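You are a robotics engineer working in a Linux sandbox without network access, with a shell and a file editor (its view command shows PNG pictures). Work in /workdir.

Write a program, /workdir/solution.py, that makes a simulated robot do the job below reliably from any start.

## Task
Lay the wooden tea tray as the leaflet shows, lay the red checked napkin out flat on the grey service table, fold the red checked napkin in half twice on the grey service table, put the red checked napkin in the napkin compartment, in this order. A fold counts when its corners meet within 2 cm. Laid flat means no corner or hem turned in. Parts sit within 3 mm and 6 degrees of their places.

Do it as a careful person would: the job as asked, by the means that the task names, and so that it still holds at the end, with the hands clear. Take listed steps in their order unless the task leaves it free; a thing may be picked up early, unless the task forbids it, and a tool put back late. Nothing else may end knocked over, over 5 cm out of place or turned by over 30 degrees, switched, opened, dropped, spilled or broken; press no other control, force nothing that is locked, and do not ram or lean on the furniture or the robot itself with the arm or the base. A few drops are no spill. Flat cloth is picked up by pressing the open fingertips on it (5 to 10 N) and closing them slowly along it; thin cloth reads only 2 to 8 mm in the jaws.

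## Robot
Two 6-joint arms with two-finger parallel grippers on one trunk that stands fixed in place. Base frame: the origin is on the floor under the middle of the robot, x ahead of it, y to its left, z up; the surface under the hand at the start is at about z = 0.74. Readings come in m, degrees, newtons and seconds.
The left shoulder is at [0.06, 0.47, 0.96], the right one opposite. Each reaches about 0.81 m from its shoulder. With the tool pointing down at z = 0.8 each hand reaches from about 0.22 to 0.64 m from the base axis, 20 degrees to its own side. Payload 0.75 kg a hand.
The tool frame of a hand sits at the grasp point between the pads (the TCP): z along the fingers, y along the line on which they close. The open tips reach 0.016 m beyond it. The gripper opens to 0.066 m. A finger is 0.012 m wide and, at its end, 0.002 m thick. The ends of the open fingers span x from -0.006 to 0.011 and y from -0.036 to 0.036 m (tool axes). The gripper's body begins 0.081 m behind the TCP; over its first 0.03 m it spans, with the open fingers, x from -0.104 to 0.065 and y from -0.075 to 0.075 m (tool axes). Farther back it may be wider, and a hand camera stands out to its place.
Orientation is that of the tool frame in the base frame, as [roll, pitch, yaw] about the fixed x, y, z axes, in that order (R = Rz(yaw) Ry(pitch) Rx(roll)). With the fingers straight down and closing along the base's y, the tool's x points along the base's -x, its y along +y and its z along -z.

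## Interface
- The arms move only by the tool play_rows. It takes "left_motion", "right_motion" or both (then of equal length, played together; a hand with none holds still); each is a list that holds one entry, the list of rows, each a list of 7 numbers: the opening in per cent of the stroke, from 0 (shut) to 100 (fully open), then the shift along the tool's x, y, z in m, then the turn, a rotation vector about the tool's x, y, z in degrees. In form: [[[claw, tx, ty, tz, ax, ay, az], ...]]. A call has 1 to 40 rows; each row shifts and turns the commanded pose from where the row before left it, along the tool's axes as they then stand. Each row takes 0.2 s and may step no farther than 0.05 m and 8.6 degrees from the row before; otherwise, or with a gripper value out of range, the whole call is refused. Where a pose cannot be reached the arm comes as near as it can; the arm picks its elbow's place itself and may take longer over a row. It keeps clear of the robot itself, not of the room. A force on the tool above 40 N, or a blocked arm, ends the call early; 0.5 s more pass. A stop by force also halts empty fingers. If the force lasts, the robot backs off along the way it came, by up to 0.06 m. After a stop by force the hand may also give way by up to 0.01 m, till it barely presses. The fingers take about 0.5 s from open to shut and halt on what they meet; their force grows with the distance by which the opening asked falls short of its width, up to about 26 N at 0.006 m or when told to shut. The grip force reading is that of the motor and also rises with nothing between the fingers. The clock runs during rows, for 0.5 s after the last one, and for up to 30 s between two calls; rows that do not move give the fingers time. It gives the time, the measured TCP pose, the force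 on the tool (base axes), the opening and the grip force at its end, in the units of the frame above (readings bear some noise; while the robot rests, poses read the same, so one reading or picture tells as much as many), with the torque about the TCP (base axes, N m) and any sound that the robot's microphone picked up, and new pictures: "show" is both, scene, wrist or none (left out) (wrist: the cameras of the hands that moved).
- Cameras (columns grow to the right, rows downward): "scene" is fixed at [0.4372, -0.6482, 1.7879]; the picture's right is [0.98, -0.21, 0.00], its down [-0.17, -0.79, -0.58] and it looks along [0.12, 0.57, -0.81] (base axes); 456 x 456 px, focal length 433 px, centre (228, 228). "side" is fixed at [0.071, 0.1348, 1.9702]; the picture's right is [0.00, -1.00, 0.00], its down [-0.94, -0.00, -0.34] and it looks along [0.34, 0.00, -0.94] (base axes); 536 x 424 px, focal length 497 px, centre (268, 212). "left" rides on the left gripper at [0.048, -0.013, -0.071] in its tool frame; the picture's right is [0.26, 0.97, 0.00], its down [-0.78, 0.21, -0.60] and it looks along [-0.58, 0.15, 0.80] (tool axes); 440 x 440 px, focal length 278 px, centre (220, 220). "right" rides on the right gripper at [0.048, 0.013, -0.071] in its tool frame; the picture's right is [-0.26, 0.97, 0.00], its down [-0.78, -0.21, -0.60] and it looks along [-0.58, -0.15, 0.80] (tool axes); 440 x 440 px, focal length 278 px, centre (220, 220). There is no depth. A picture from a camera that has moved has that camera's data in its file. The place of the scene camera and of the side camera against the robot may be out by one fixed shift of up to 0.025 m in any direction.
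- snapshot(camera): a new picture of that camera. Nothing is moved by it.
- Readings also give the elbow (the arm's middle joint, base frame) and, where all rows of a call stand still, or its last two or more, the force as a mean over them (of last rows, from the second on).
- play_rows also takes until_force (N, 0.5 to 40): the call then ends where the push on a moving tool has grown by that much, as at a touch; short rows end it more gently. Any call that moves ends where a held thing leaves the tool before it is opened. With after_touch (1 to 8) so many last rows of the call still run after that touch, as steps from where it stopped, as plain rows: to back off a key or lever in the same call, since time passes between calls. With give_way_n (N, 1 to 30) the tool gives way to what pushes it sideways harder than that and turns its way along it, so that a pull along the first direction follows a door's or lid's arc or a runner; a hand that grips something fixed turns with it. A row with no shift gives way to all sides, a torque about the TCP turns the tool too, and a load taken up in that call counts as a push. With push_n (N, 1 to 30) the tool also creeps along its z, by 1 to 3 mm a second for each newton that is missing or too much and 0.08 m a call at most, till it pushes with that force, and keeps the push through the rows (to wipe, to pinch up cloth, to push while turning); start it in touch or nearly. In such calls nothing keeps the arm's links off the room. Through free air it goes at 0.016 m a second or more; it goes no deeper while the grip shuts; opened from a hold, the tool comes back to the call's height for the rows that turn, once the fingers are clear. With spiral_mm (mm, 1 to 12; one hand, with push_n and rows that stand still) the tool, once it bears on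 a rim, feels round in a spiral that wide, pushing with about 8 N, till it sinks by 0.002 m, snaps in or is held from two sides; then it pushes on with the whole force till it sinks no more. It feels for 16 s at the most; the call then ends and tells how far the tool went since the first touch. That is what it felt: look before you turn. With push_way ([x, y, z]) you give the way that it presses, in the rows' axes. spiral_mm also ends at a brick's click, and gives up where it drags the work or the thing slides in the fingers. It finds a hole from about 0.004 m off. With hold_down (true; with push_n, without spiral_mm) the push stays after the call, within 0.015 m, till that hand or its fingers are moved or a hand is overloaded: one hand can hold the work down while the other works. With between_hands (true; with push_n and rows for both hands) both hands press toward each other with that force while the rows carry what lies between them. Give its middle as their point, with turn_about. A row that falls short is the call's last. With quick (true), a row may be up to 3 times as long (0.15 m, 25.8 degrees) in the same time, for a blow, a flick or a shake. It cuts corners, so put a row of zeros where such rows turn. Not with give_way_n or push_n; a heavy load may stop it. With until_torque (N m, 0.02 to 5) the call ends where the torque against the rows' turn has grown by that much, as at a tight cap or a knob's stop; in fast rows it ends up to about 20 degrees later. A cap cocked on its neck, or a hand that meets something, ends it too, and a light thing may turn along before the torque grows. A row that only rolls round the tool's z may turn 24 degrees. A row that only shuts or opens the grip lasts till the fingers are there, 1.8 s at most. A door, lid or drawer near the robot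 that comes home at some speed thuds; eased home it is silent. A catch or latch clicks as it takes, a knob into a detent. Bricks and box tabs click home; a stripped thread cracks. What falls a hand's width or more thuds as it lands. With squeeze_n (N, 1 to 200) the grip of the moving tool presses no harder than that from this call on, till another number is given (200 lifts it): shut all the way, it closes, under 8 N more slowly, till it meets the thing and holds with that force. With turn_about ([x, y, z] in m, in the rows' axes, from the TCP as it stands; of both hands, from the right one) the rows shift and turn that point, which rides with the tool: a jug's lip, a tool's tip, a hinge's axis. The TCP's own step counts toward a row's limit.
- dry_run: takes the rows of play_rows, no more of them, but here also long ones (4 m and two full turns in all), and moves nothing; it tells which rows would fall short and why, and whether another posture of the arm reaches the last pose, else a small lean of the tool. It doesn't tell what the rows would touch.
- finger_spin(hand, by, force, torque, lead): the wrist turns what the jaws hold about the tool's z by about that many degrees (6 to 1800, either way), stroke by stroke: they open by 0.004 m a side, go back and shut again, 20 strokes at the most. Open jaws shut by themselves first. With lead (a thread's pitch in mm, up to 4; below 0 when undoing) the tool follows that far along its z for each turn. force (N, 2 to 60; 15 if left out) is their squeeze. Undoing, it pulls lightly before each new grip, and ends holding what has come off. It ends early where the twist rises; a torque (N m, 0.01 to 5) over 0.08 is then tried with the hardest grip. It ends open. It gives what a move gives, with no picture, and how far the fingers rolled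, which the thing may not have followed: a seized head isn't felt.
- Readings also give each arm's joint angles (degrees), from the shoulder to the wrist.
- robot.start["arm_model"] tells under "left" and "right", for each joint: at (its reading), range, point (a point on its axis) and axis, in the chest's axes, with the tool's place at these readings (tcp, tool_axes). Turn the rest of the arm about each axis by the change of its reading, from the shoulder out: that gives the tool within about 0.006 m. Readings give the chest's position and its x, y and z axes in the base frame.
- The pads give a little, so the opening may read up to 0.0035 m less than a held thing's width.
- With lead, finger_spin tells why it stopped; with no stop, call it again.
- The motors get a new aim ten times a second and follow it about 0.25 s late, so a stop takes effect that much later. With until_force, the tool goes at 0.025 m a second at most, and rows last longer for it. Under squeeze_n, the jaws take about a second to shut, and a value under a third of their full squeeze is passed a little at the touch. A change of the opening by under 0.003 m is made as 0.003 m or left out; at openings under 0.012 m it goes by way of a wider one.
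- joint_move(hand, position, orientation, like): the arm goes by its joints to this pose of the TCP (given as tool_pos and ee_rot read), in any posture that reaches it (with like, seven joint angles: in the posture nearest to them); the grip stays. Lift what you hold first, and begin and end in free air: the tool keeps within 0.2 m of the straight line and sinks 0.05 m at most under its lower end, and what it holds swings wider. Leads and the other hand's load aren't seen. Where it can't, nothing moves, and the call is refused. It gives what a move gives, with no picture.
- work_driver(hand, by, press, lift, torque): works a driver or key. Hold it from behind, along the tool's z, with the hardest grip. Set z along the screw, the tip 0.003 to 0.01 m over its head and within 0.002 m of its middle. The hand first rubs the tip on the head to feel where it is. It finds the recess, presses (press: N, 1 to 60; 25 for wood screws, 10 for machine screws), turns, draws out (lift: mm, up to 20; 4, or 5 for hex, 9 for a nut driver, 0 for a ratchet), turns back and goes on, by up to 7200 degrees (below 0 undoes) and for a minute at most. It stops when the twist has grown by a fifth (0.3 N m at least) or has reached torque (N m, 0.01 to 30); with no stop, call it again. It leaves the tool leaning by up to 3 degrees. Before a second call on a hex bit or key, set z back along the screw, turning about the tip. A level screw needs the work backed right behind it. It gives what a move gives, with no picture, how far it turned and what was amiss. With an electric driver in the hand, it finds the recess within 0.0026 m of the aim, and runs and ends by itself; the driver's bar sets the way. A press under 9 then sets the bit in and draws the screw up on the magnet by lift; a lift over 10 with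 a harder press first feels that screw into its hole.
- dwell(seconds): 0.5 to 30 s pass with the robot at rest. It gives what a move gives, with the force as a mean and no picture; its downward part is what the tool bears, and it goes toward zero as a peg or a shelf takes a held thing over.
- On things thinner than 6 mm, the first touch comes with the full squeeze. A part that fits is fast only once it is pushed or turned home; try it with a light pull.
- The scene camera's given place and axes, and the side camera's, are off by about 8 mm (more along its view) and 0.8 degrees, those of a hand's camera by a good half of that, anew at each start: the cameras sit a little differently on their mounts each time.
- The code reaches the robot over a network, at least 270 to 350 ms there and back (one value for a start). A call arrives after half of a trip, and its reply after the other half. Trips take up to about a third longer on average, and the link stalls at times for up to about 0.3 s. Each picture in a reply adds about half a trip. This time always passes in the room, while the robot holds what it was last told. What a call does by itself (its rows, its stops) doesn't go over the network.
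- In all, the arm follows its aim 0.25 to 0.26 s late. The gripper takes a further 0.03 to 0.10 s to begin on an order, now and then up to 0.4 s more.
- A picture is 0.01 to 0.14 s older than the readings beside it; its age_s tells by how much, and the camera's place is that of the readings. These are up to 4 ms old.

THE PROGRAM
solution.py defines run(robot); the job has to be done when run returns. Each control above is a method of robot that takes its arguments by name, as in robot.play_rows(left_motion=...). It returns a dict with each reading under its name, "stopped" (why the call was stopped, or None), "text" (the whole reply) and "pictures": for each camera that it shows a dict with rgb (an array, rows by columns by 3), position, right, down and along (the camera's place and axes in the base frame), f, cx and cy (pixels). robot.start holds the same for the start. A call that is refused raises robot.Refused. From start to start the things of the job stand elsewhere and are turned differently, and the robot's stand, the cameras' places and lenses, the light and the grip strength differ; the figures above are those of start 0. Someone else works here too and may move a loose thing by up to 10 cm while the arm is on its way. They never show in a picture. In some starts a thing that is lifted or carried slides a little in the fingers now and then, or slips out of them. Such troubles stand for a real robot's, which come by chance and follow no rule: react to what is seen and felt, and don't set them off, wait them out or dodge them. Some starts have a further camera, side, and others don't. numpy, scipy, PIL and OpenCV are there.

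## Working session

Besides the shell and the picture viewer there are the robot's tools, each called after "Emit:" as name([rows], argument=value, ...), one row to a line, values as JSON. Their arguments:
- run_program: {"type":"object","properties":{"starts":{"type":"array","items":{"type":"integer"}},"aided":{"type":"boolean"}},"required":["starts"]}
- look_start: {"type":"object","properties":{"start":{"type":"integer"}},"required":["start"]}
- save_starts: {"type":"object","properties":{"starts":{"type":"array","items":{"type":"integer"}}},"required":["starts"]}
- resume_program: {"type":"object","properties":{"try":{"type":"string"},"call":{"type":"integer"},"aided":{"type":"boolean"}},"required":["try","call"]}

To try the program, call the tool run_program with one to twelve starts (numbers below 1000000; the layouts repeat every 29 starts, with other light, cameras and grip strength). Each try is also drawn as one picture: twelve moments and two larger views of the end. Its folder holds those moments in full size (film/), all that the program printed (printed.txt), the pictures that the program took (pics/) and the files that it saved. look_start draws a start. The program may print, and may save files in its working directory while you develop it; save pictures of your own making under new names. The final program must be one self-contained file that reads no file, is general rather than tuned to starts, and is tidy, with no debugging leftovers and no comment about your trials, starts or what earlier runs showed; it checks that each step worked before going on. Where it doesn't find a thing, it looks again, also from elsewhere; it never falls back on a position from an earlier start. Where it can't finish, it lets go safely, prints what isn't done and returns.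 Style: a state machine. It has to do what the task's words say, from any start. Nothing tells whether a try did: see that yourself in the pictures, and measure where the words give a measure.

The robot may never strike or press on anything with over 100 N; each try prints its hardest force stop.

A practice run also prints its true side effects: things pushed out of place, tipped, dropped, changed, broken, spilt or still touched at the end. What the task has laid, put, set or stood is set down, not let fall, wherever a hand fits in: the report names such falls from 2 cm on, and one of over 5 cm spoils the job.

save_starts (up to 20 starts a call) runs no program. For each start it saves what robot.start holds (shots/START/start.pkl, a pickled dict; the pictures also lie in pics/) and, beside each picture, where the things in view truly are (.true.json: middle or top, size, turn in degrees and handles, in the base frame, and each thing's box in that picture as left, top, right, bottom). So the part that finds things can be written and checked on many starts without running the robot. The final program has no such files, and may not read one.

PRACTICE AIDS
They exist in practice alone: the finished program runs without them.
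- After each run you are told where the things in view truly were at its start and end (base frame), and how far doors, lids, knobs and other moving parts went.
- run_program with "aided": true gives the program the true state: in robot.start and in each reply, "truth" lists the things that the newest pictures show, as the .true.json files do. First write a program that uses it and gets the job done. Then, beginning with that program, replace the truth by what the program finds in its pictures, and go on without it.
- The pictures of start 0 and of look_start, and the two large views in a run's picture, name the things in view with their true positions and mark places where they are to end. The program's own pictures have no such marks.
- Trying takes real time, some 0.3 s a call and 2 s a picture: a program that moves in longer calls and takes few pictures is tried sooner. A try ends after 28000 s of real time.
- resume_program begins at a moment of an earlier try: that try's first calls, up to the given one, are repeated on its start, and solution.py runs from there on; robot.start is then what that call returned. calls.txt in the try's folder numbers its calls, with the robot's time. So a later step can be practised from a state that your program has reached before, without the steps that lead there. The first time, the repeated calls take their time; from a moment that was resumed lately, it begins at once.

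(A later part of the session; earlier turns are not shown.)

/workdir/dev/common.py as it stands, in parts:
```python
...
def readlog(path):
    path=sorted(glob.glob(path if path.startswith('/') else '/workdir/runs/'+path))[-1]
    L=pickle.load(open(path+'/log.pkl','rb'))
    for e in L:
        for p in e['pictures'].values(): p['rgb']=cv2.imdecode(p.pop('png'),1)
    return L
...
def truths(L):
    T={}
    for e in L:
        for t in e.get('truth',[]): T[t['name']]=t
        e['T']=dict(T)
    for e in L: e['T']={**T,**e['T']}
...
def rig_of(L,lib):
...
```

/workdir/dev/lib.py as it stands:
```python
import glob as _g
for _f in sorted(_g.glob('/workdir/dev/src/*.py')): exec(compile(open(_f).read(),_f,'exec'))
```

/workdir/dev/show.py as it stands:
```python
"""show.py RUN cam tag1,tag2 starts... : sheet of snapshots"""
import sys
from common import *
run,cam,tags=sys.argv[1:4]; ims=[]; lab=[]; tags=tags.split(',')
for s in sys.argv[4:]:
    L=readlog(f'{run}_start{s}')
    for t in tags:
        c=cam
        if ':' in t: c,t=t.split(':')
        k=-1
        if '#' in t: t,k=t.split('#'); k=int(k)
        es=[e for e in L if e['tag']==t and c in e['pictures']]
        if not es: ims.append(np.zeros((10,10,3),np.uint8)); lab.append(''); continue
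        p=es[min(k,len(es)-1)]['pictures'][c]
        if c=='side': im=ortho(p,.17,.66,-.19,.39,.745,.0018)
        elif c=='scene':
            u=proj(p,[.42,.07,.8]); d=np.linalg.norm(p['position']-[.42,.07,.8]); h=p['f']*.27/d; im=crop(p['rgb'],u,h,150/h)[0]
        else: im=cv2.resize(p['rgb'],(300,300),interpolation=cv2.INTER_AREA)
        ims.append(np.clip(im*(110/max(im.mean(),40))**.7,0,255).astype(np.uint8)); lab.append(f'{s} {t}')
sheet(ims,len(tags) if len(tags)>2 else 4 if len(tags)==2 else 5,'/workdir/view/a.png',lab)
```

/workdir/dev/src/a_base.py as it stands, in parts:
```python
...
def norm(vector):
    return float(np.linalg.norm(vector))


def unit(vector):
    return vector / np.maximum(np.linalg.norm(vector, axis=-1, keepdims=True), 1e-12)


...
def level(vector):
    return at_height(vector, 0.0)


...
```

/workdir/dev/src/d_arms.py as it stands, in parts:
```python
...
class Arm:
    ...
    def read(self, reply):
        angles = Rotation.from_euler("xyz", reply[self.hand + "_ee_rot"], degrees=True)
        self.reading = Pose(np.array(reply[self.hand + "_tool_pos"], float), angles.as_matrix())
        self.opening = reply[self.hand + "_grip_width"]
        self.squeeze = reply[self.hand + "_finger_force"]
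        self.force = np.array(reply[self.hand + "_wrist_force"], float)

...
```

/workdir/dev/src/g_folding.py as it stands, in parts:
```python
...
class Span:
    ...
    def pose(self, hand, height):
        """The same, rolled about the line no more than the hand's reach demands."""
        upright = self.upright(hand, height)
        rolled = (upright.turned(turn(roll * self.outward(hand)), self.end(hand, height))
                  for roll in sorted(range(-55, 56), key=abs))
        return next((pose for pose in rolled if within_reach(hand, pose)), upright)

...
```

Emit:
run_program(starts=[8,9,15,17,21,25,37,38,44,46,50,54], aided=true)

```text
start 8: the program ran to its end; ended at 129 s after 52 calls; force stops 0; side effects: none; picture: runs/013_start8/film.png
truly, at the start (base frame, m): small steel teapot middle [0.56, 0.443, 0.78], turned 32.0 degrees; tea infuser middle [0.292, 0.388, 0.764], turned -69.0 degrees; teapot lid middle [0.387, 0.442, 0.755], turned -68.0 degrees; clay cup middle [0.42, 0.318, 0.771], turned -158.0 degrees; red checked napkin middle [0.433, 0.08, 0.741], its own corners [[0.254, 0.235, 0.741], [0.279, -0.087, 0.741], [0.601, -0.069, 0.744], [0.576, 0.253, 0.741]], 100% lying open; grey service table top [0.52, 0.04, 0.74], turned -90.0 degrees; napkin compartment top [0.319, -0.305, 0.746], turned -90.0 degrees; wooden tea tray middle [0.388, -0.305, 0.753], turned -90.0 degrees
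truly, at the end (base frame, m): small steel teapot middle [0.56, 0.443, 0.78], turned 32.0 degrees; tea infuser middle [0.292, 0.388, 0.764], turned -69.0 degrees; teapot lid middle [0.387, 0.442, 0.755], turned -68.0 degrees; clay cup middle [0.42, 0.318, 0.771], turned -158.0 degrees; red checked napkin middle [0.351, 0.017, 0.741], its own corners [[0.263, 0.177, 0.741], [0.296, -0.129, 0.751], [0.282, -0.143, 0.741], [0.273, 0.176, 0.741]], 52% lying open; grey service table top [0.52, 0.04, 0.74], turned -90.0 degrees; napkin compartment top [0.321, -0.349, 0.746], turned -85.0 degrees; wooden tea tray middle [0.39, -0.343, 0.753], turned -85.0 degrees
done | real 597

start 9: the program ran to its end; ended at 128 s after 48 calls; force stops 0; side effects: none; picture: runs/013_start9/film.png
truly, at the start (base frame, m): small steel teapot middle [0.533, 0.534, 0.78], turned -125.0 degrees; tea infuser middle [0.425, 0.307, 0.764], turned 35.0 degrees; teapot lid middle [0.285, 0.337, 0.755], turned 0.0 degrees; clay cup middle [0.36, 0.516, 0.771], turned 153.0 degrees; red checked napkin middle [0.439, 0.065, 0.74], its own corners [[0.236, 0.186, 0.741], [0.317, -0.126, 0.741], [0.631, -0.052, 0.741], [0.55, 0.261, 0.741]], 100% lying open; grey service table top [0.57, 0.09, 0.74], turned -90.0 degrees; napkin compartment top [0.369, -0.255, 0.746], turned -90.0 degrees; wooden tea tray middle [0.438, -0.255, 0.753], turned -90.0 degrees
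truly, at the end (base frame, m): small steel teapot middle [0.533, 0.534, 0.78], turned -125.0 degrees; tea infuser middle [0.425, 0.307, 0.764], turned 35.0 degrees; teapot lid middle [0.285, 0.337, 0.755], turned 0.0 degrees; clay cup middle [0.36, 0.516, 0.771], turned 153.0 degrees; red checked napkin middle [0.346, 0.042, 0.741], its own corners [[0.252, 0.2, 0.741], [0.286, -0.119, 0.747], [0.286, -0.119, 0.741], [0.261, 0.196, 0.741]], 53% lying open; grey service table top [0.57, 0.09, 0.74], turned -90.0 degrees; napkin compartment top [0.376, -0.433, 0.746], turned -88.0 degrees; wooden tea tray middle [0.445, -0.431, 0.753], turned -88.0 degrees
done | real 554

start 15: the program ran to its end; ended at 135 s after 55 calls; force stops 0; side effects: none; picture: runs/013_start15/film.png
truly, at the start (base frame, m): small steel teapot middle [0.591, 0.38, 0.78], turned -140.0 degrees; tea infuser middle [0.345, 0.328, 0.764], turned -103.0 degrees; teapot lid middle [0.457, 0.404, 0.755], turned -177.0 degrees; clay cup middle [0.439, 0.546, 0.771], turned 44.0 degrees; red checked napkin middle [0.467, 0.069, 0.74], its own corners [[0.267, 0.196, 0.741], [0.339, -0.119, 0.741], [0.655, -0.053, 0.746], [0.583, 0.262, 0.741]], 100% lying open; grey service table top [0.57, 0.09, 0.74], turned -90.0 degrees; napkin compartment top [0.369, -0.255, 0.746], turned -90.0 degrees; wooden tea tray middle [0.438, -0.255, 0.753], turned -90.0 degrees
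truly, at the end (base frame, m): small steel teapot middle [0.591, 0.38, 0.78], turned -140.0 degrees; tea infuser middle [0.345, 0.328, 0.764], turned -103.0 degrees; teapot lid middle [0.457, 0.404, 0.755], turned -177.0 degrees; clay cup middle [0.439, 0.546, 0.771], turned 44.0 degrees; red checked napkin middle [0.347, -0.264, 0.753], its own corners [[0.267, -0.243, 0.782], [0.277, -0.257, 0.761], [0.409, -0.34, 0.756], [0.268, -0.246, 0.772]], 25% lying open; grey service table top [0.57, 0.09, 0.74], turned -90.0 degrees; napkin compartment top [0.369, -0.255, 0.746], turned -90.0 degrees; wooden tea tray middle [0.438, -0.255, 0.753], turned -90.0 degrees
done | real 793

start 17: the program ran to its end; ended at 133 s after 52 calls; force stops 0; side effects: none; picture: runs/013_start17/film.png
truly, at the start (base frame, m): small steel teapot middle [0.604, 0.325, 0.78], turned -82.0 degrees; tea infuser middle [0.387, 0.353, 0.764], turned -89.0 degrees; teapot lid middle [0.368, 0.518, 0.755], turned 15.0 degrees; clay cup middle [0.497, 0.596, 0.771], turned 27.0 degrees; red checked napkin middle [0.412, 0.103, 0.74], its own corners [[0.209, 0.225, 0.74], [0.289, -0.088, 0.741], [0.604, -0.014, 0.741], [0.523, 0.299, 0.741]], 100% lying open; grey service table top [0.57, 0.09, 0.74], turned -90.0 degrees; napkin compartment top [0.369, -0.255, 0.746], turned -90.0 degrees; wooden tea tray middle [0.438, -0.255, 0.753], turned -90.0 degrees
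truly, at the end (base frame, m): small steel teapot middle [0.604, 0.325, 0.78], turned -82.0 degrees; tea infuser middle [0.387, 0.353, 0.764], turned -89.0 degrees; teapot lid middle [0.368, 0.518, 0.755], turned 15.0 degrees; clay cup middle [0.497, 0.596, 0.771], turned 27.0 degrees; red checked napkin middle [0.354, -0.161, 0.755], its own corners [[0.269, -0.059, 0.741], [0.282, -0.074, 0.752], [0.317, -0.363, 0.759], [0.278, -0.064, 0.741]], 38% lying open; grey service table top [0.57, 0.09, 0.74], turned -90.0 degrees; napkin compartment top [0.369, -0.255, 0.746], turned -90.0 degrees; wooden tea tray middle [0.438, -0.255, 0.753], turned -90.0 degrees
done | real 676

start 21: the program ran to its end; ended at 137 s after 55 calls; force stops 2, the hardest at 46 N; side effects: none; picture: runs/013_start21/film.png
truly, at the start (base frame, m): small steel teapot middle [0.552, 0.508, 0.78], turned -7.0 degrees; tea infuser middle [0.471, 0.34, 0.764], turned 47.0 degrees; teapot lid middle [0.632, 0.29, 0.755], turned 68.0 degrees; clay cup middle [0.289, 0.48, 0.771], turned 123.0 degrees; red checked napkin middle [0.453, 0.127, 0.74], its own corners [[0.279, 0.287, 0.741], [0.294, -0.035, 0.741], [0.617, -0.027, 0.741], [0.602, 0.296, 0.741]], 100% lying open; grey service table top [0.57, 0.09, 0.74], turned -90.0 degrees; napkin compartment top [0.369, -0.255, 0.746], turned -90.0 degrees; wooden tea tray middle [0.438, -0.255, 0.753], turned -90.0 degrees
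truly, at the end (base frame, m): small steel teapot middle [0.552, 0.508, 0.78], turned -7.0 degrees; tea infuser middle [0.471, 0.34, 0.764], turned 47.0 degrees; teapot lid middle [0.632, 0.29, 0.755], turned 68.0 degrees; clay cup middle [0.289, 0.48, 0.771], turned 123.0 degrees; red checked napkin middle [0.362, -0.261, 0.753], its own corners [[0.233, -0.22, 0.782], [0.411, -0.342, 0.754], [0.405, -0.345, 0.75], [0.27, -0.187, 0.761]], 29% lying open; grey service table top [0.57, 0.09, 0.74], turned -90.0 degrees; napkin compartment top [0.369, -0.255, 0.746], turned -90.0 degrees; wooden tea tray middle [0.438, -0.255, 0.753], turned -90.0 degrees
done | real 763

start 25: the program ran to its end; ended at 137 s after 52 calls; force stops 0; side effects: none; picture: runs/013_start25/film.png
truly, at the start (base frame, m): small steel teapot middle [0.621, 0.435, 0.78], turned 65.0 degrees; tea infuser middle [0.486, 0.322, 0.764], turned 172.0 degrees; teapot lid middle [0.316, 0.312, 0.755], turned 99.0 degrees; clay cup middle [0.493, 0.578, 0.771], turned -99.0 degrees; red checked napkin middle [0.468, 0.088, 0.74], its own corners [[0.337, 0.285, 0.741], [0.276, -0.033, 0.741], [0.592, -0.1, 0.741], [0.653, 0.217, 0.741]], 100% lying open; grey service table top [0.57, 0.09, 0.74], turned -90.0 degrees; napkin compartment top [0.369, -0.255, 0.746], turned -90.0 degrees; wooden tea tray middle [0.438, -0.255, 0.753], turned -90.0 degrees
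truly, at the end (base frame, m): small steel teapot middle [0.621, 0.435, 0.78], turned 65.0 degrees; tea infuser middle [0.486, 0.322, 0.764], turned 172.0 degrees; teapot lid middle [0.316, 0.312, 0.755], turned 99.0 degrees; clay cup middle [0.493, 0.578, 0.771], turned -99.0 degrees; red checked napkin middle [0.364, -0.266, 0.752], its own corners [[0.269, -0.213, 0.76], [0.395, -0.304, 0.754], [0.391, -0.337, 0.772], [0.278, -0.214, 0.747]], 22% lying open; grey service table top [0.57, 0.09, 0.74], turned -90.0 degrees; napkin compartment top [0.37, -0.259, 0.746], turned -89.0 degrees; wooden tea tray middle [0.439, -0.258, 0.753], turned -89.0 degrees
done | real 749

start 37: the program ran to its end; ended at 146 s after 54 calls; force stops 0; side effects: none; picture: runs/013_start37/film.png
truly, at the start (base frame, m): small steel teapot middle [0.56, 0.443, 0.78], turned 32.0 degrees; tea infuser middle [0.292, 0.388, 0.764], turned -69.0 degrees; teapot lid middle [0.387, 0.442, 0.755], turned -68.0 degrees; clay cup middle [0.42, 0.318, 0.771], turned -158.0 degrees; red checked napkin middle [0.433, 0.08, 0.741], its own corners [[0.254, 0.235, 0.741], [0.279, -0.087, 0.741], [0.601, -0.069, 0.744], [0.576, 0.253, 0.741]], 100% lying open; grey service table top [0.52, 0.04, 0.74], turned -90.0 degrees; napkin compartment top [0.319, -0.305, 0.746], turned -90.0 degrees; wooden tea tray middle [0.388, -0.305, 0.753], turned -90.0 degrees
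truly, at the end (base frame, m): small steel teapot middle [0.56, 0.443, 0.78], turned 32.0 degrees; tea infuser middle [0.292, 0.388, 0.764], turned -69.0 degrees; teapot lid middle [0.387, 0.442, 0.755], turned -68.0 degrees; clay cup middle [0.42, 0.318, 0.771], turned -158.0 degrees; red checked napkin middle [0.305, -0.31, 0.752], its own corners [[0.22, -0.248, 0.766], [0.223, -0.239, 0.763], [0.344, -0.393, 0.763], [0.219, -0.246, 0.748]], 25% lying open; grey service table top [0.52, 0.04, 0.74], turned -90.0 degrees; napkin compartment top [0.319, -0.305, 0.746], turned -90.0 degrees; wooden tea tray middle [0.388, -0.305, 0.753], turned -90.0 degrees
done | real 794

start 38: the program ran to its end; ended at 142 s after 54 calls; force stops 1, the hardest at 56 N; side effects: none; picture: runs/013_start38/film.png
truly, at the start (base frame, m): small steel teapot middle [0.533, 0.534, 0.78], turned -125.0 degrees; tea infuser middle [0.425, 0.307, 0.764], turned 35.0 degrees; teapot lid middle [0.285, 0.337, 0.755], turned 0.0 degrees; clay cup middle [0.36, 0.516, 0.771], turned 153.0 degrees; red checked napkin middle [0.439, 0.065, 0.74], its own corners [[0.236, 0.186, 0.741], [0.317, -0.126, 0.741], [0.631, -0.052, 0.741], [0.55, 0.261, 0.741]], 100% lying open; grey service table top [0.57, 0.09, 0.74], turned -90.0 degrees; napkin compartment top [0.369, -0.255, 0.746], turned -90.0 degrees; wooden tea tray middle [0.438, -0.255, 0.753], turned -90.0 degrees
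truly, at the end (base frame, m): small steel teapot middle [0.533, 0.534, 0.78], turned -125.0 degrees; tea infuser middle [0.425, 0.307, 0.764], turned 35.0 degrees; teapot lid middle [0.285, 0.337, 0.755], turned 0.0 degrees; clay cup middle [0.36, 0.516, 0.771], turned 153.0 degrees; red checked napkin middle [0.385, 0.112, 0.746], its own corners [[0.275, 0.138, 0.741], [0.443, 0.087, 0.755], [0.438, 0.068, 0.758], [0.282, 0.142, 0.741]], 23% lying open; grey service table top [0.57, 0.09, 0.74], turned -90.0 degrees; napkin compartment top [0.369, -0.257, 0.746], turned -90.0 degrees; wooden tea tray middle [0.438, -0.257, 0.753], turned -90.0 degrees
done | real 768

start 44: the program ran to its end; ended at 136 s after 54 calls; force stops 0; side effects: none; picture: runs/013_start44/film.png
truly, at the start (base frame, m): small steel teapot middle [0.591, 0.38, 0.78], turned -140.0 degrees; tea infuser middle [0.345, 0.328, 0.764], turned -103.0 degrees; teapot lid middle [0.457, 0.404, 0.755], turned -177.0 degrees; clay cup middle [0.439, 0.546, 0.771], turned 44.0 degrees; red checked napkin middle [0.467, 0.069, 0.74], its own corners [[0.267, 0.196, 0.741], [0.339, -0.119, 0.741], [0.655, -0.053, 0.746], [0.583, 0.262, 0.741]], 100% lying open; grey service table top [0.57, 0.09, 0.74], turned -90.0 degrees; napkin compartment top [0.369, -0.255, 0.746], turned -90.0 degrees; wooden tea tray middle [0.438, -0.255, 0.753], turned -90.0 degrees
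truly, at the end (base frame, m): small steel teapot middle [0.591, 0.38, 0.78], turned -140.0 degrees; tea infuser middle [0.345, 0.328, 0.764], turned -103.0 degrees; teapot lid middle [0.457, 0.404, 0.755], turned -177.0 degrees; clay cup middle [0.439, 0.546, 0.771], turned 44.0 degrees; red checked napkin middle [0.36, -0.047, 0.746], its own corners [[0.273, -0.053, 0.743], [0.253, -0.091, 0.741], [0.255, -0.102, 0.741], [0.43, 0.025, 0.741]], 26% lying open; grey service table top [0.57, 0.09, 0.74], turned -90.0 degrees; napkin compartment top [0.395, -0.302, 0.746], turned -84.0 degrees; wooden tea tray middle [0.464, -0.295, 0.753], turned -84.0 degrees
done | real 677

start 46: the program ran to its end; ended at 137 s after 54 calls; force stops 0; side effects: none; picture: runs/013_start46/film.png
truly, at the start (base frame, m): small steel teapot middle [0.604, 0.325, 0.78], turned -82.0 degrees; tea infuser middle [0.387, 0.353, 0.764], turned -89.0 degrees; teapot lid middle [0.368, 0.518, 0.755], turned 15.0 degrees; clay cup middle [0.497, 0.596, 0.771], turned 27.0 degrees; red checked napkin middle [0.412, 0.103, 0.74], its own corners [[0.209, 0.225, 0.74], [0.289, -0.088, 0.741], [0.604, -0.014, 0.741], [0.523, 0.299, 0.741]], 100% lying open; grey service table top [0.57, 0.09, 0.74], turned -90.0 degrees; napkin compartment top [0.369, -0.255, 0.746], turned -90.0 degrees; wooden tea tray middle [0.438, -0.255, 0.753], turned -90.0 degrees
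truly, at the end (base frame, m): small steel teapot middle [0.604, 0.325, 0.78], turned -82.0 degrees; tea infuser middle [0.387, 0.353, 0.764], turned -89.0 degrees; teapot lid middle [0.368, 0.518, 0.755], turned 15.0 degrees; clay cup middle [0.497, 0.596, 0.771], turned 27.0 degrees; red checked napkin middle [0.346, -0.229, 0.765], its own corners [[0.407, -0.146, 0.762], [0.308, -0.355, 0.76], [0.279, -0.159, 0.744], [0.409, -0.164, 0.766]], 26% lying open; grey service table top [0.57, 0.09, 0.74], turned -90.0 degrees; napkin compartment top [0.394, -0.291, 0.746], turned -87.0 degrees; wooden tea tray middle [0.463, -0.287, 0.753], turned -87.0 degrees
done | real 757

start 50: the program ran to its end; ended at 135 s after 53 calls; force stops 2, the hardest at 43 N; side effects: none; picture: runs/013_start50/film.png
truly, at the start (base frame, m): small steel teapot middle [0.552, 0.508, 0.78], turned -7.0 degrees; tea infuser middle [0.471, 0.34, 0.764], turned 47.0 degrees; teapot lid middle [0.632, 0.29, 0.755], turned 68.0 degrees; clay cup middle [0.289, 0.48, 0.771], turned 123.0 degrees; red checked napkin middle [0.453, 0.127, 0.74], its own corners [[0.279, 0.287, 0.741], [0.294, -0.035, 0.741], [0.617, -0.027, 0.741], [0.602, 0.296, 0.741]], 100% lying open; grey service table top [0.57, 0.09, 0.74], turned -90.0 degrees; napkin compartment top [0.369, -0.255, 0.746], turned -90.0 degrees; wooden tea tray middle [0.438, -0.255, 0.753], turned -90.0 degrees; tea tray leaflet middle [0.768, 0.002, 0.873], turned -86.0 degrees
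truly, at the end (base frame, m): small steel teapot middle [0.552, 0.508, 0.78], turned -7.0 degrees; tea infuser middle [0.471, 0.34, 0.764], turned 47.0 degrees; teapot lid middle [0.632, 0.29, 0.755], turned 68.0 degrees; clay cup middle [0.289, 0.48, 0.771], turned 123.0 degrees; red checked napkin middle [0.354, -0.184, 0.755], its own corners [[0.316, -0.354, 0.747], [0.255, -0.108, 0.742], [0.256, -0.108, 0.741], [0.424, -0.153, 0.772]], 40% lying open; grey service table top [0.57, 0.09, 0.74], turned -90.0 degrees; napkin compartment top [0.381, -0.279, 0.746], turned -87.0 degrees; wooden tea tray middle [0.45, -0.275, 0.753], turned -87.0 degrees
done | real 764

start 54: the program ran to its end; ended at 144 s after 53 calls; force stops 0; side effects: none; picture: runs/013_start54/film.png
truly, at the start (base frame, m): small steel teapot middle [0.621, 0.435, 0.78], turned 65.0 degrees; tea infuser middle [0.486, 0.322, 0.764], turned 172.0 degrees; teapot lid middle [0.316, 0.312, 0.755], turned 99.0 degrees; clay cup middle [0.493, 0.578, 0.771], turned -99.0 degrees; red checked napkin middle [0.468, 0.088, 0.74], its own corners [[0.337, 0.285, 0.741], [0.276, -0.033, 0.741], [0.592, -0.1, 0.741], [0.653, 0.217, 0.741]], 100% lying open; grey service table top [0.57, 0.09, 0.74], turned -90.0 degrees; napkin compartment top [0.369, -0.255, 0.746], turned -90.0 degrees; wooden tea tray middle [0.438, -0.255, 0.753], turned -90.0 degrees
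truly, at the end (base frame, m): small steel teapot middle [0.621, 0.435, 0.78], turned 65.0 degrees; tea infuser middle [0.486, 0.322, 0.764], turned 172.0 degrees; teapot lid middle [0.316, 0.312, 0.755], turned 99.0 degrees; clay cup middle [0.493, 0.578, 0.771], turned -99.0 degrees; red checked napkin middle [0.356, -0.22, 0.757], its own corners [[0.305, -0.301, 0.781], [0.262, -0.115, 0.741], [0.266, -0.119, 0.741], [0.307, -0.318, 0.75]], 35% lying open; grey service table top [0.57, 0.09, 0.74], turned -90.0 degrees; napkin compartment top [0.372, -0.278, 0.746], turned -86.0 degrees; wooden tea tray middle [0.441, -0.273, 0.753], turned -86.0 degrees
done | real 813
```

```bash
cd /workdir/runs; for s in 8 9 15 17 21 25 37 38 44 46 50 54; do echo "== $s" $(head -1 013_start$s/out.txt); grep 'F1 done\|sweep\|^  F2 low\|^F2 done\|NO' 013_start$s/out.txt | sed -e 's/\[\[.*\]\] //;s/clear.*floor/fl/' | cut -c1-130; done
```

```text
== 8 x 25
F1 done top 0.755 open 0.52 d [324, 2, 323, 10, 326, 321]
  sweep left lean 54 fl 1 land [ 2.1 -1.2  5.8] shut [11.4 -0.2  5.4] w 0.001
  sweep right lean 12 fl 60 land [-1.3 -0.8  3.1] shut [-8.2 -0.6  3.8] w 0.0
  F2 low l z12.5 r0.1 w0.0 f17 F1 | r z13.3 r-5.2 w0.0 f17 F1 | 
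F2 done top 0.755 open 0.51 d [312, 20, 321, 10, 325, 307]
  sweep right lean 5 fl 68 land [1.3 0.2 4.8] shut [ 5.1 -5.2  4.2] w 0.0
== 9 x 25
F1 done top 0.755 open 0.53 d [324, 3, 323, 10, 327, 320]
  sweep left lean 36 fl 30 land [ 0.6 -0.9  2.7] shut [12.2  0.4  2.6] w 0.0012
  sweep right lean 12 fl 60 land [-0.9 -1.4  2.9] shut [-7.6 -2.1  3.5] w 0.0
  F2 low l z3.7 r-0.7 w0.0 f26 F1 | r z13.2 r-7.1 w0.0 f26 F1 | 
F2 done top 0.754 open 0.53 d [321, 6, 321, 10, 325, 317]
  sweep right lean 5 fl 68 land [0.7 0.4 6.8] shut [ 10.  -10.5   7.9] w 0.0072
== 15 x 33
F1 done top 0.755 open 0.52 d [323, 4, 324, 9, 327, 320]
  sweep left lean 40 fl 24 land [0.6 0.4 2.8] shut [13.2  2.   2.7] w 0.0026
  sweep right lean 12 fl 60 land [ 0.1 -0.1  3.5] shut [-7.2  0.6  4.1] w 0.0019
  F2 low l z14.9 r0.2 w2.6 f5 F1 | r z12.9 r-7.1 w1.9 f3 F2 | 
F2 done top 0.771 open 0.26 d [46, 143, 181, 9, 189, 38]
  sweep right lean 33 fl 35 land [1.8 3.8 7.7] shut [  9.1 -17.3   7. ] w 0.0355
== 17 x 33
F1 done top 0.755 open 0.52 d [324, 3, 323, 9, 327, 320]
  sweep left lean 37 fl 29 land [1.6 1.6 2.9] shut [11.6  4.4  2.2] w 0.0006
  sweep right lean 12 fl 60 land [-0.4 -1.9 -0.6] shut [-7.4 -1.9 -0.1] w 0.0017
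  F2 low l z14.0 r0.2 w0.8 f0 F2 | r z11.4 r-7.6 w1.7 f2 F0 | 
F2 done top 0.774 open 0.39 d [31, 307, 297, 11, 302, 26]
  sweep right lean 5 fl 68 land [ 0.2 -1.7  0.5] shut [ 1.4 -8.1 -0.4] w 0.0022
== 21 y 25
F1 done top 0.762 open 0.5 d [324, 11, 292, 96, 313, 302]
  sweep left lean 54 fl 1 land [ 2.1 -2.2  1.9] shut [13.  -0.9  1.5] w 0.0024
  sweep right lean 30 fl 38 land [ 7.   6.5 20. ] shut [10.4 -0.3  0.2] w 0.0
  F2 low l z14.1 r-0.2 w2.4 f4 F2 | r z14.7 r23.2 w0.0 f26 F2 | 
F2 done top 0.773 open 0.29 d [216, 11, 140, 109, 212, 139]
  sweep right lean 14 fl 59 land [-0.  -0.8  1.1] shut [  4.4 -15.5  -0.2] w 0.0173
== 25 y 25
F1 done top 0.756 open 0.53 d [323, 5, 323, 14, 328, 318]
  sweep left lean 40 fl 24 land [ 0.4 -2.8  3.5] shut [10.2 -1.9  3.1] w 0.0042
  sweep right lean 30 fl 38 land [-6.4  4.6  3.9] shut [ -6.  -15.8   2.7] w 0.0
  F2 low l z13.6 r0.2 w2.4 f4 F1 | r z13.1 r34.5 w0.0 f18 F1 | 
F2 done top 0.777 open 0.23 d [153, 44, 160, 17, 169, 141]
  sweep right lean 21 fl 51 land [0.8 2.4 4.1] shut [  7.4 -14.4   3.7] w 0.027
== 37 y 33
F1 done top 0.754 open 0.53 d [324, 6, 306, 33, 328, 302]
  sweep left lean 54 fl 1 land [ 0.1 -1.6  4.3] shut [13.3  1.   3.9] w 0.0086
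  sweep right lean 30 fl 38 land [2.1 3.8 3.7] shut [4.  0.1 3.8] w 0.0019
  F2 low l z14.1 r-0.2 w1.9 f24 F2 | r z14.6 r14.8 w1.9 f10 F2 | 
F2 done top 0.768 open 0.26 d [79, 119, 165, 33, 196, 52]
  sweep right lean 9 fl 64 land [1.2 0.9 6.6] shut [11.5 -7.1  6. ] w 0.0029
== 38 y 33
F1 done top 0.756 open 0.52 d [324, 5, 323, 10, 328, 319]
  sweep left lean 40 fl 24 land [ 2.  -1.1  2.2] shut [13.1 -0.2  2. ] w 0.0025
  sweep right lean 30 fl 38 land [ 1.4  8.8 10.1] shut [7.3 0.1 4.3] w 0.0
  F2 low l z15.3 r0.5 w1.7 f34 F1 | r z14.4 r24.3 w0.0 f26 F2 | 
F2 done top 0.774 open 0.23 d [176, 22, 173, 11, 177, 170]
  sweep right lean 15 fl 58 land [0.3 0.6 6.6] shut [ 7.3 -6.9  5.6] w 0.0
== 44 d 32
F1 done top 0.754 open 0.52 d [324, 3, 324, 9, 327, 321]
  sweep left lean 15 fl 58 land [ 1.5 -3.   3.1] shut [11.4 -3.1  2.6] w 0.0022
  sweep right lean 40 fl 23 land [-0.2  2.3  5.6] shut [-7.3  7.9  6. ] w 0.0019
  F2 low l z13.1 r-0.3 w2.2 f6 F2 | r z16.0 r-2.1 w1.8 f5 F2 | 
F2 done top 0.773 open 0.26 d [41, 11, 217, 175, 50, 212]
  sweep right lean 5 fl 66 land [1.7 3.5 4.1] shut [ 2.4 -3.1  4.9] w 0.0012
== 46 d 32
F1 done top 0.756 open 0.52 d [324, 6, 320, 12, 328, 316]
  sweep left lean 15 fl 58 land [ 3.  -0.7  3.6] shut [12.4  0.2  3.2] w 0.003
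  sweep right lean 37 fl 28 land [ 0.9  0.1 16.3] shut [-6.4  6.8 -1.8] w 0.0
  F2 low l z14.2 r0.3 w2.0 f32 F2 | r z16.1 r-1.4 w0.0 f24 F2 | 
F2 done top 0.781 open 0.24 d [214, 5, 202, 12, 211, 205]
  sweep right lean 5 fl 66 land [-1.2 -0.4 -0.5] shut [-0.5 -5.1 -0.2] w 0.0022
== 50 d 42
F1 done top 0.754 open 0.53 d [324, 6, 323, 10, 329, 318]
  sweep left lean 15 fl 58 land [-0.9 -0.1  4.1] shut [6.7 1.  3.8] w 0.0022
  sweep right lean 39 fl 24 land [ 0.2 -0.3 -4.1] shut [-7.2  9.  -3.9] w 0.0032
  F2 low l z13.2 r-0.1 w2.2 f5 F3 | r z13.6 r-1.7 w1.8 f33 F0 | 
F2 done top 0.782 open 0.25 d [90, 5, 208, 213, 86, 208]
  sweep right lean 5 fl 66 land [ 3.6  4.2 25.6] shut [ 1.7 -0.3  8.4] w 0.0016
== 54 d 42
F1 done top 0.754 open 0.53 d [324, 4, 324, 9, 328, 320]
  sweep left lean 15 fl 58 land [ 0.7 -0.4  3. ] shut [9.6 2.4 2.4] w 0.0021
  sweep right lean 42 fl 20 land [-1.4 -2.6  0.4] shut [-12.9   6.    1. ] w 0.0031
  F2 low l z13.4 r0.1 w2.1 f22 F1 | r z15.1 r-2.4 w2.6 f6 F1 | 
F2 done top 0.779 open 0.23 d [42, 9, 30, 25, 40, 32]
  sweep right lean 5 fl 66 land [-4.5  3.1  1.3] shut [-1.4 -8.3  2. ] w 0.0036
```

```bash
cd /workdir/dev; python3 show.py 013 scene "pinched2,F2 hang,F2 low,F2 open,F2 done" 15 17 37 44 46 54
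```

```text
(no output)
```

View /workdir/view/a.png

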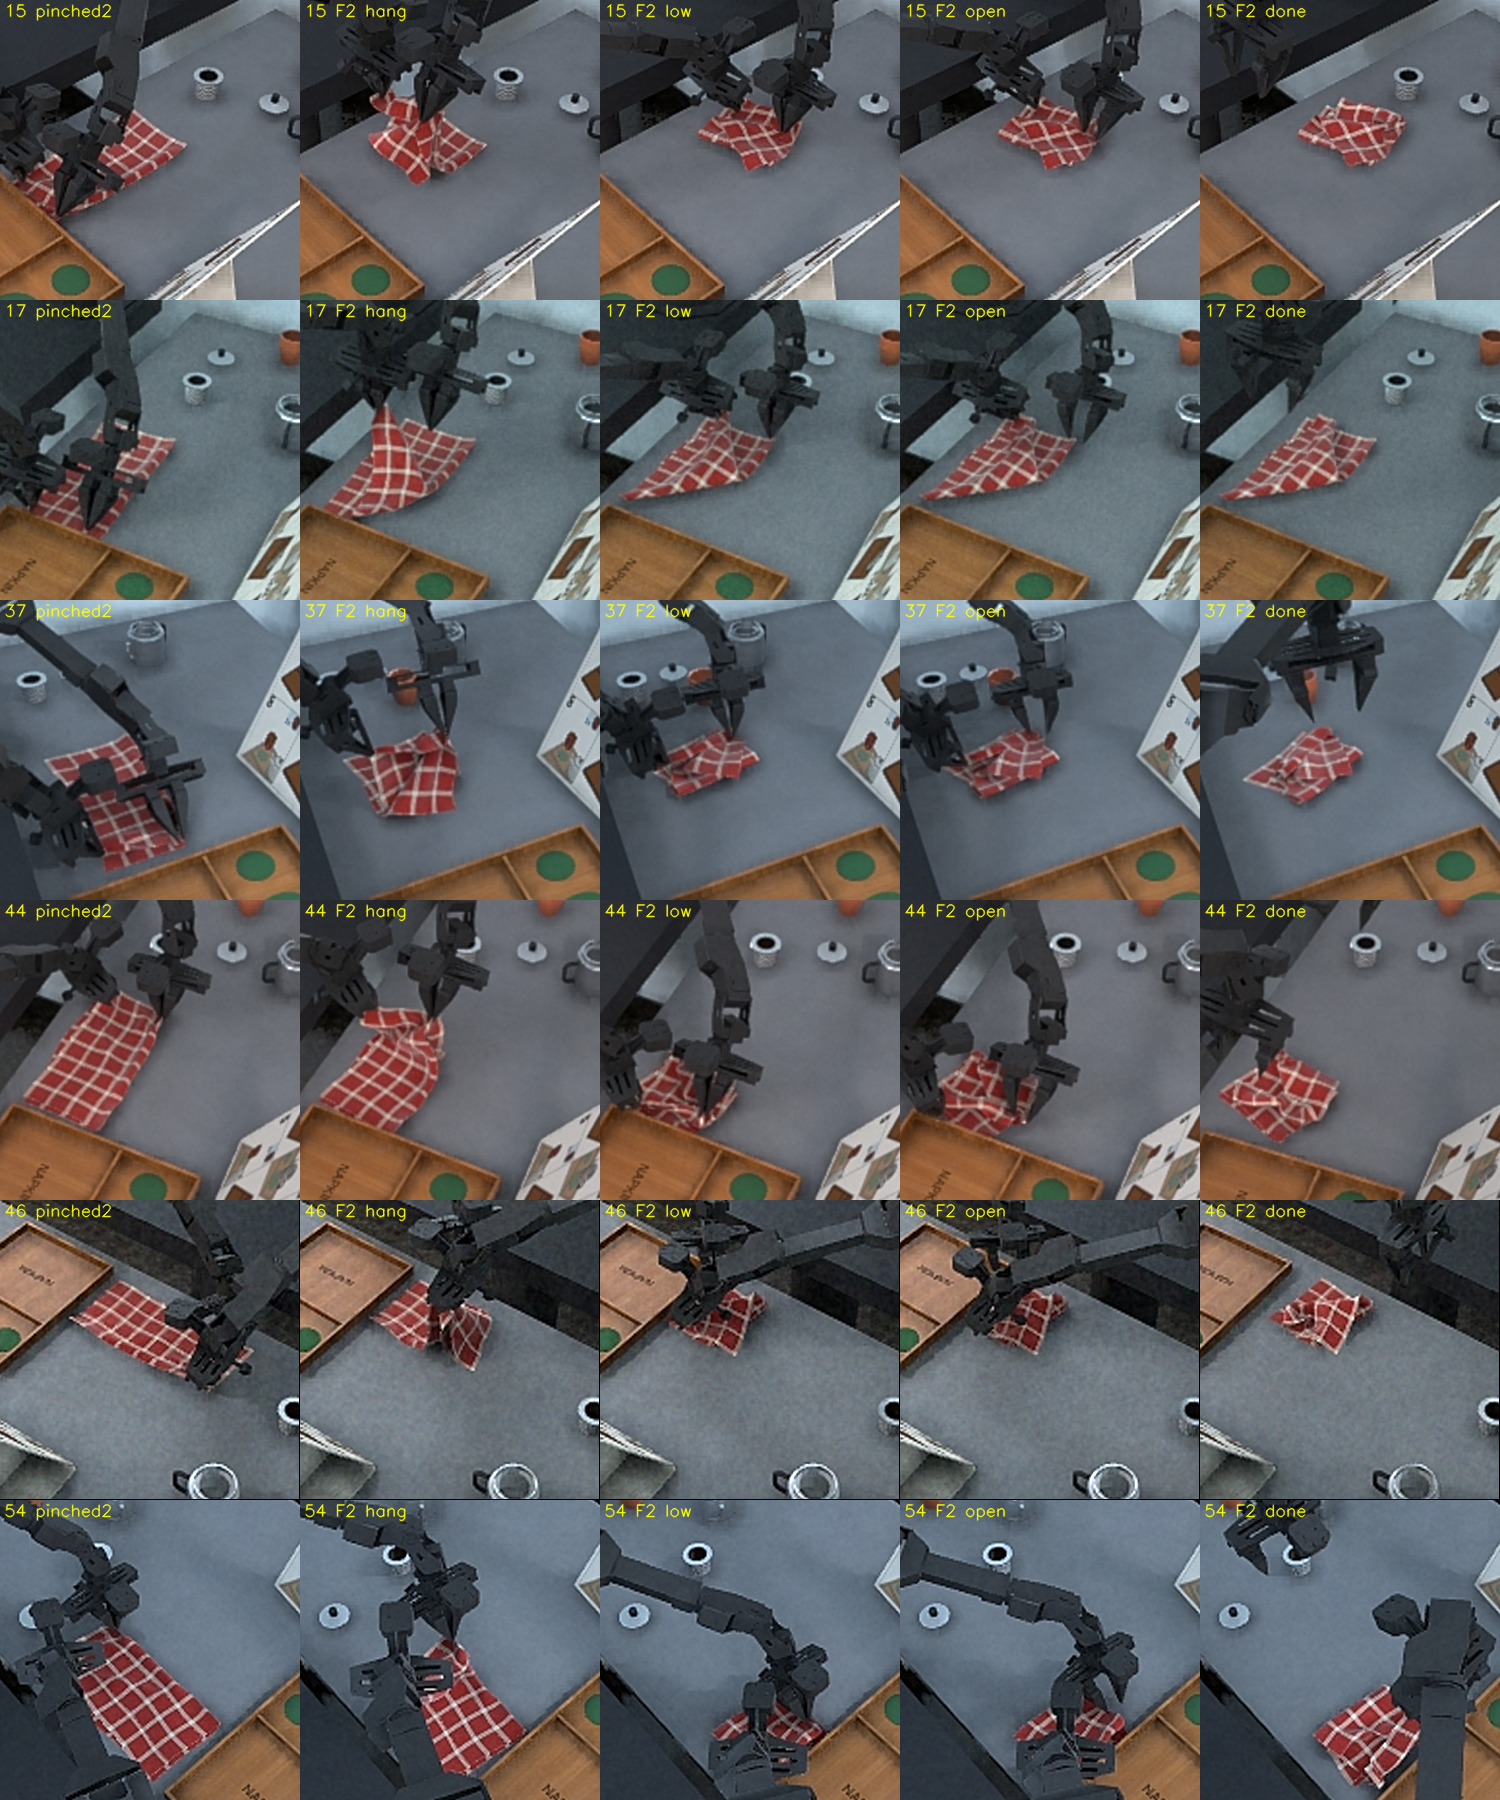

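```bash
cd /workdir/dev; for s in 8 9 15 17 21 25 37 38 44 46 50 54; do echo $s $(head -1 ../runs/011_start$s/out.txt) $(grep 'lifted' ../runs/011_start$s/out.txt | sed -n 2p | grep -o 'w[0-9.]*') $(grep '^F2 hang\|^F2 done\|^F1 done' ../runs/011_start$s/out.txt | sed -e 's/.* d \[/[/'); done; python3 show.py 011 scene "pinched2,F2 hang,F2 low,left:F2 done" 8 9 15 17 21 25
```

```text
8 d,crease,width,pin 8 8 0.045 22 w2.3 w2.3 [324, 7, 322, 14, 331, 316] [17, 131, 108, 118, 132, 130] [20, 109, 78, 108, 109, 121]
9 d,crease,width,pin 8 14 0.055 30 w1.6 w3.2 [322, 5, 323, 13, 327, 319] [30, 5, 18, 12, 29, 21] [26, 10, 14, 8, 22, 19]
15 d,crease,width,pin 8 8 0.055 16 w3.8 w3.2 [324, 5, 323, 12, 328, 320] [18, 8, 18, 15, 17, 16] [22, 15, 1, 14, 14, 16]
17 d,crease,width,pin 13 8 0.045 22 w1.7 w2.0 [323, 5, 322, 13, 327, 318] [37, 19, 34, 9, 42, 28] [34, 25, 18, 13, 30, 30]
21 d,crease,width,pin 13 14 0.055 30 w1.6 w1.9 [322, 6, 323, 12, 327, 319] [27, 209, 147, 81, 210, 82] [46, 215, 107, 135, 209, 162]
25 d,crease,width,pin 13 8 0.055 16 w2.7 w11.1 [323, 6, 305, 35, 329, 299] [18, 117, 44, 86, 123, 81] [25, 99, 16, 101, 93, 110]
37 d,crease,width,pin 13 14 0.045 22 w1.6 w2.2 [324, 5, 305, 36, 329, 300] [38, 12, 24, 21, 32, 26] [48, 11, 13, 30, 37, 20]
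38 d,crease,width,pin 19 8 0.045 30 w1.7 w2.0 [323, 5, 323, 13, 328, 318] [12, 205, 106, 142, 216, 132] [37, 202, 34, 182, 206, 183]
44 d,crease,width,pin 19 14 0.055 22 w1.6 w3.7 [323, 4, 323, 8, 327, 320] [32, 25, 19, 2, 20, 33] [28, 23, 19, 13, 32, 23]
46 d,crease,width,pin 19 8 0.055 16 w2.1 w9.2 [323, 5, 323, 7, 328, 318] [18, 123, 69, 71, 124, 71] [41, 97, 68, 109, 97, 133]
50 d,crease,width,pin 30 14 0.055 22 w3.4 w3.6 [322, 8, 322, 9, 326, 317] [28, 36, 13, 26, 39, 27] [41, 49, 9, 17, 26, 45]
54 d,crease,width,pin 30 8 0.045 30 w1.8 w2.1 [323, 4, 323, 11, 327, 319] [28, 49, 86, 101, 69, 105] [8, 59, 124, 182, 62, 177]
```

View /workdir/view/a.png

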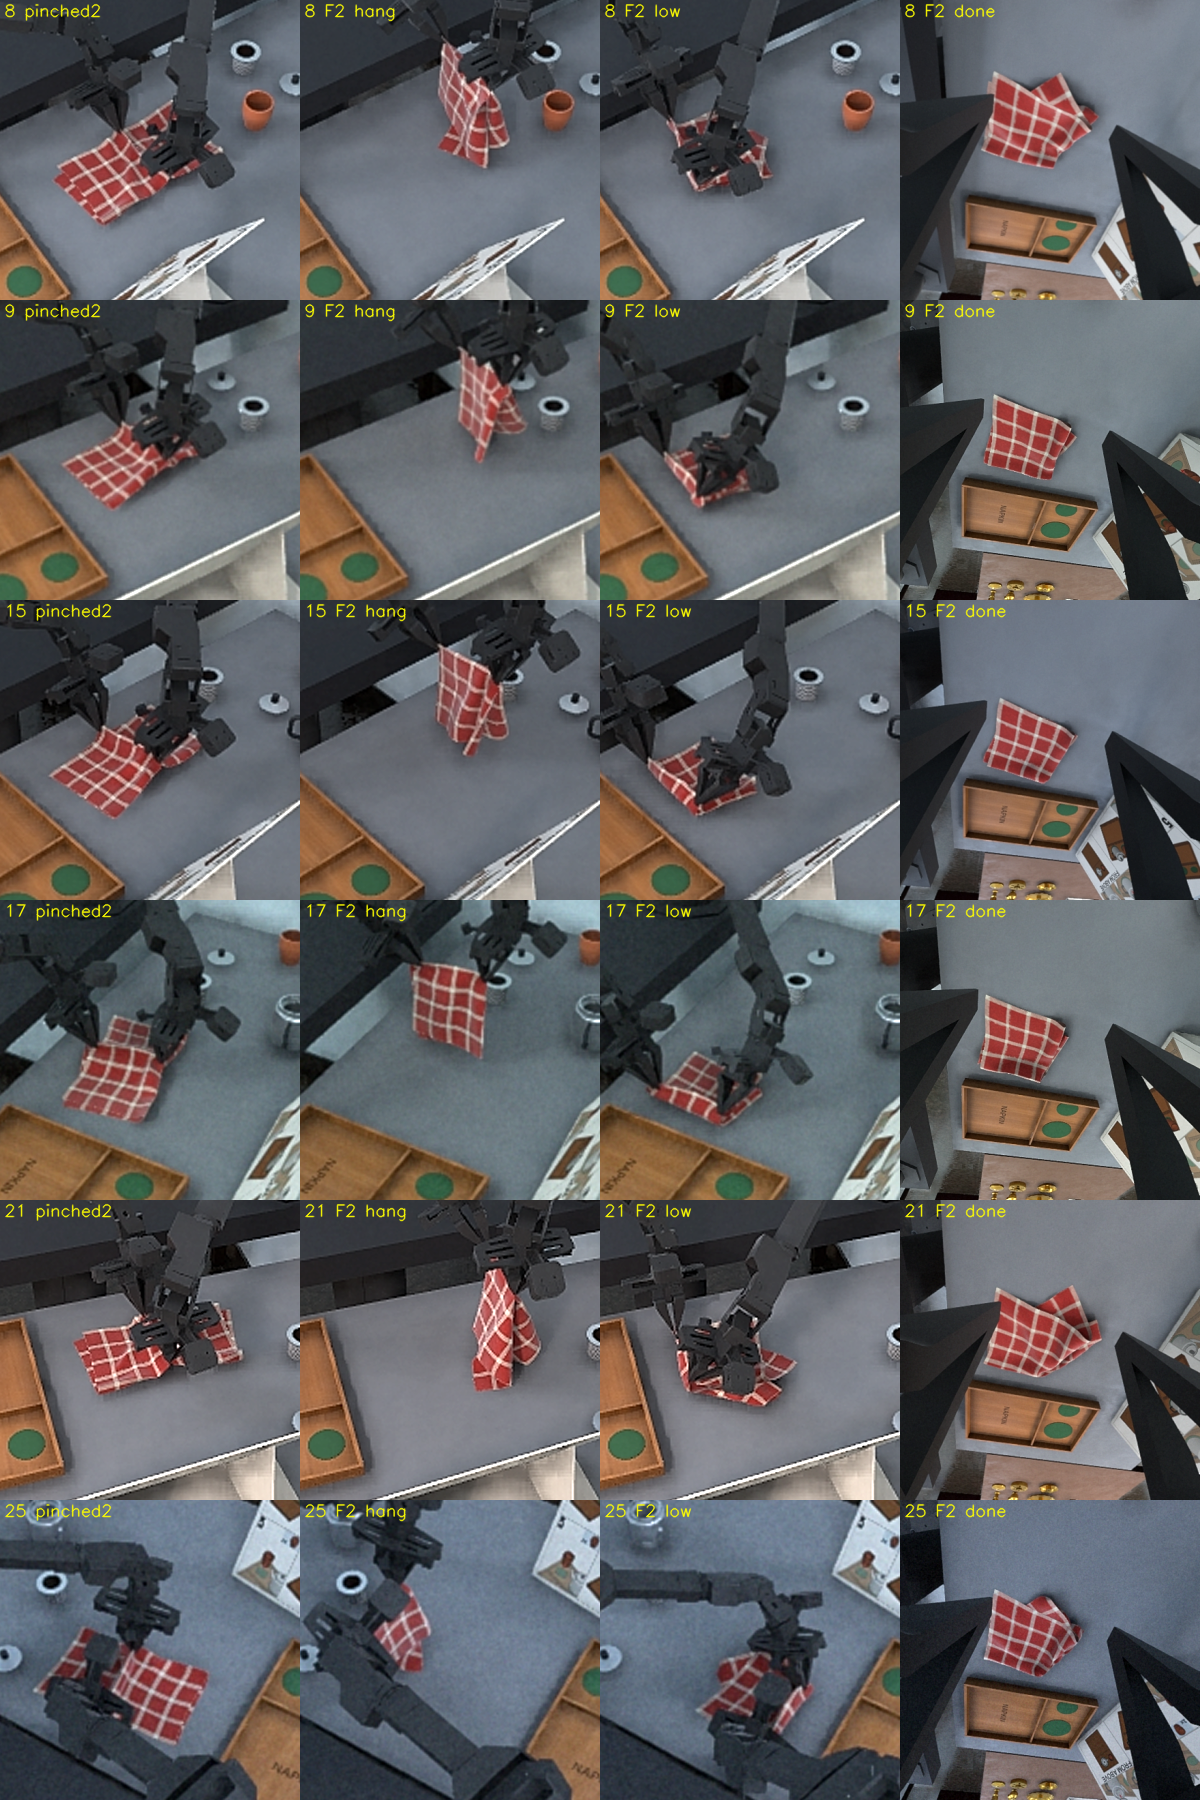

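```bash
cd /workdir/dev; cat > phases.py <<'E'
"""phases.py RUN tags starts: corners in the hands' frame (along right->left hand, across, down), mm"""
import sys
from common import *
from lib import *
for s in sys.argv[3:]:
    L=readlog(f'{sys.argv[1]}_start{s}'); truths(L); rig=rig_of(L,globals())
    for t in sys.argv[2].split(','):
        es=[e for e in L if e['tag']==t and 'truth' in e and any(x['name'].startswith('red') for x in e['truth'])]
        if not es: continue
        e=es[-1]
        for h in HANDS: rig[h].read(e)
        A,B=[rig[h].pose(TIP) for h in HANDS]; u=unit(level(A-B)); n=np.cross(UP,u); C=np.array(e['T']['red checked napkin']['own_corners'])
        P=np.round(np.c_[(C-B)@u,(C-B)@n,(B-C)[:,2]]*1000).astype(int); print(s,t,'sep',round(norm(A-B)*1000),*[','.join(map(str,p)) for p in P],sep='  ')
E
python3 phases.py 011 "F1 hang" 8 9 15 17 21 25 37 38 44 46 50 54;  python3 phases.py 011 "F1 low" 8 9 15 25 37; python3 phases.py 011 "F2 hang,F2 low" 9 15 17 44 50; which gcc cc clang g++ rustc
```

```text
8  F1 hang  sep  280  311,7,143  -9,16,142  -17,-9,147  304,4,138
9  F1 hang  sep  281  311,7,141  -11,11,144  -16,-5,147  302,-21,135
15  F1 hang  sep  279  312,17,140  -10,-9,145  -14,-10,148  305,-5,136
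17  F1 hang  sep  282  309,9,141  -13,15,139  -17,0,143  304,-2,134
21  F1 hang  sep  279  311,14,138  -10,12,138  -16,-7,142  305,-11,133
25  F1 hang  sep  275  316,-3,131  -5,18,144  -11,5,147  308,-12,123
37  F1 hang  sep  282  315,4,134  -8,14,144  -14,-3,149  307,-9,127
38  F1 hang  sep  280  310,15,141  -12,14,144  -17,-5,146  304,-10,138
44  F1 hang  sep  279  309,7,151  -14,-3,145  -17,-5,149  305,-6,148
46  F1 hang  sep  281  306,-4,144  -15,20,138  -21,-2,144  300,-10,141
50  F1 hang  sep  279  317,6,129  -6,12,139  -9,2,137  306,-22,128
54  F1 hang  sep  283  312,-7,148  -10,13,140  -16,-7,144  307,-9,142
8  F1 low  sep  270  306,143,14  -19,137,13  -26,135,14  296,133,14
9  F1 low  sep  271  304,141,13  -19,137,12  -23,134,13  300,128,13
15  F1 low  sep  272  305,141,14  -19,134,14  -21,130,14  301,129,14
25  F1 low  sep  271  313,138,13  -11,139,12  -17,141,13  287,114,14
37  F1 low  sep  273  309,141,12  -15,140,11  -20,141,12  284,115,13
9  F2 hang  sep  133  -6,15,145  10,-10,148  7,-9,152  0,8,151
9  F2 low  sep  134  -5,147,12  14,130,13  14,141,12  2,146,12
15  F2 hang  sep  144  4,7,145  14,-8,148  8,-7,153  18,7,149
15  F2 low  sep  142  8,145,14  23,125,15  22,141,14  23,143,14
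17  F2 hang  sep  129  -21,20,137  -9,-14,134  3,-13,149  -17,12,138
17  F2 low  sep  128  -21,143,14  -9,106,14  7,126,14  -12,138,14
44  F2 hang  sep  128  -4,16,151  -14,-11,136  5,-3,151  -2,16,151
44  F2 low  sep  127  -21,146,13  -9,123,13  7,139,13  -14,144,13
50  F2 hang  sep  110  -45,36,133  -47,13,117  -25,4,145  -33,13,140
50  F2 low  sep  112  -43,143,14  -49,104,14  -16,140,14  -25,142,14which: no gcc in (/usr/local/sbin:/usr/local/bin:/usr/sbin:/usr/bin:/sbin:/bin)
which: no cc in (/usr/local/sbin:/usr/local/bin:/usr/sbin:/usr/bin:/sbin:/bin)
which: no clang in (/usr/local/sbin:/usr/local/bin:/usr/sbin:/usr/bin:/sbin:/bin)
which: no g++ in (/usr/local/sbin:/usr/local/bin:/usr/sbin:/usr/bin:/sbin:/bin)
which: no rustc in (/usr/local/sbin:/usr/local/bin:/usr/sbin:/usr/bin:/sbin:/bin)
```

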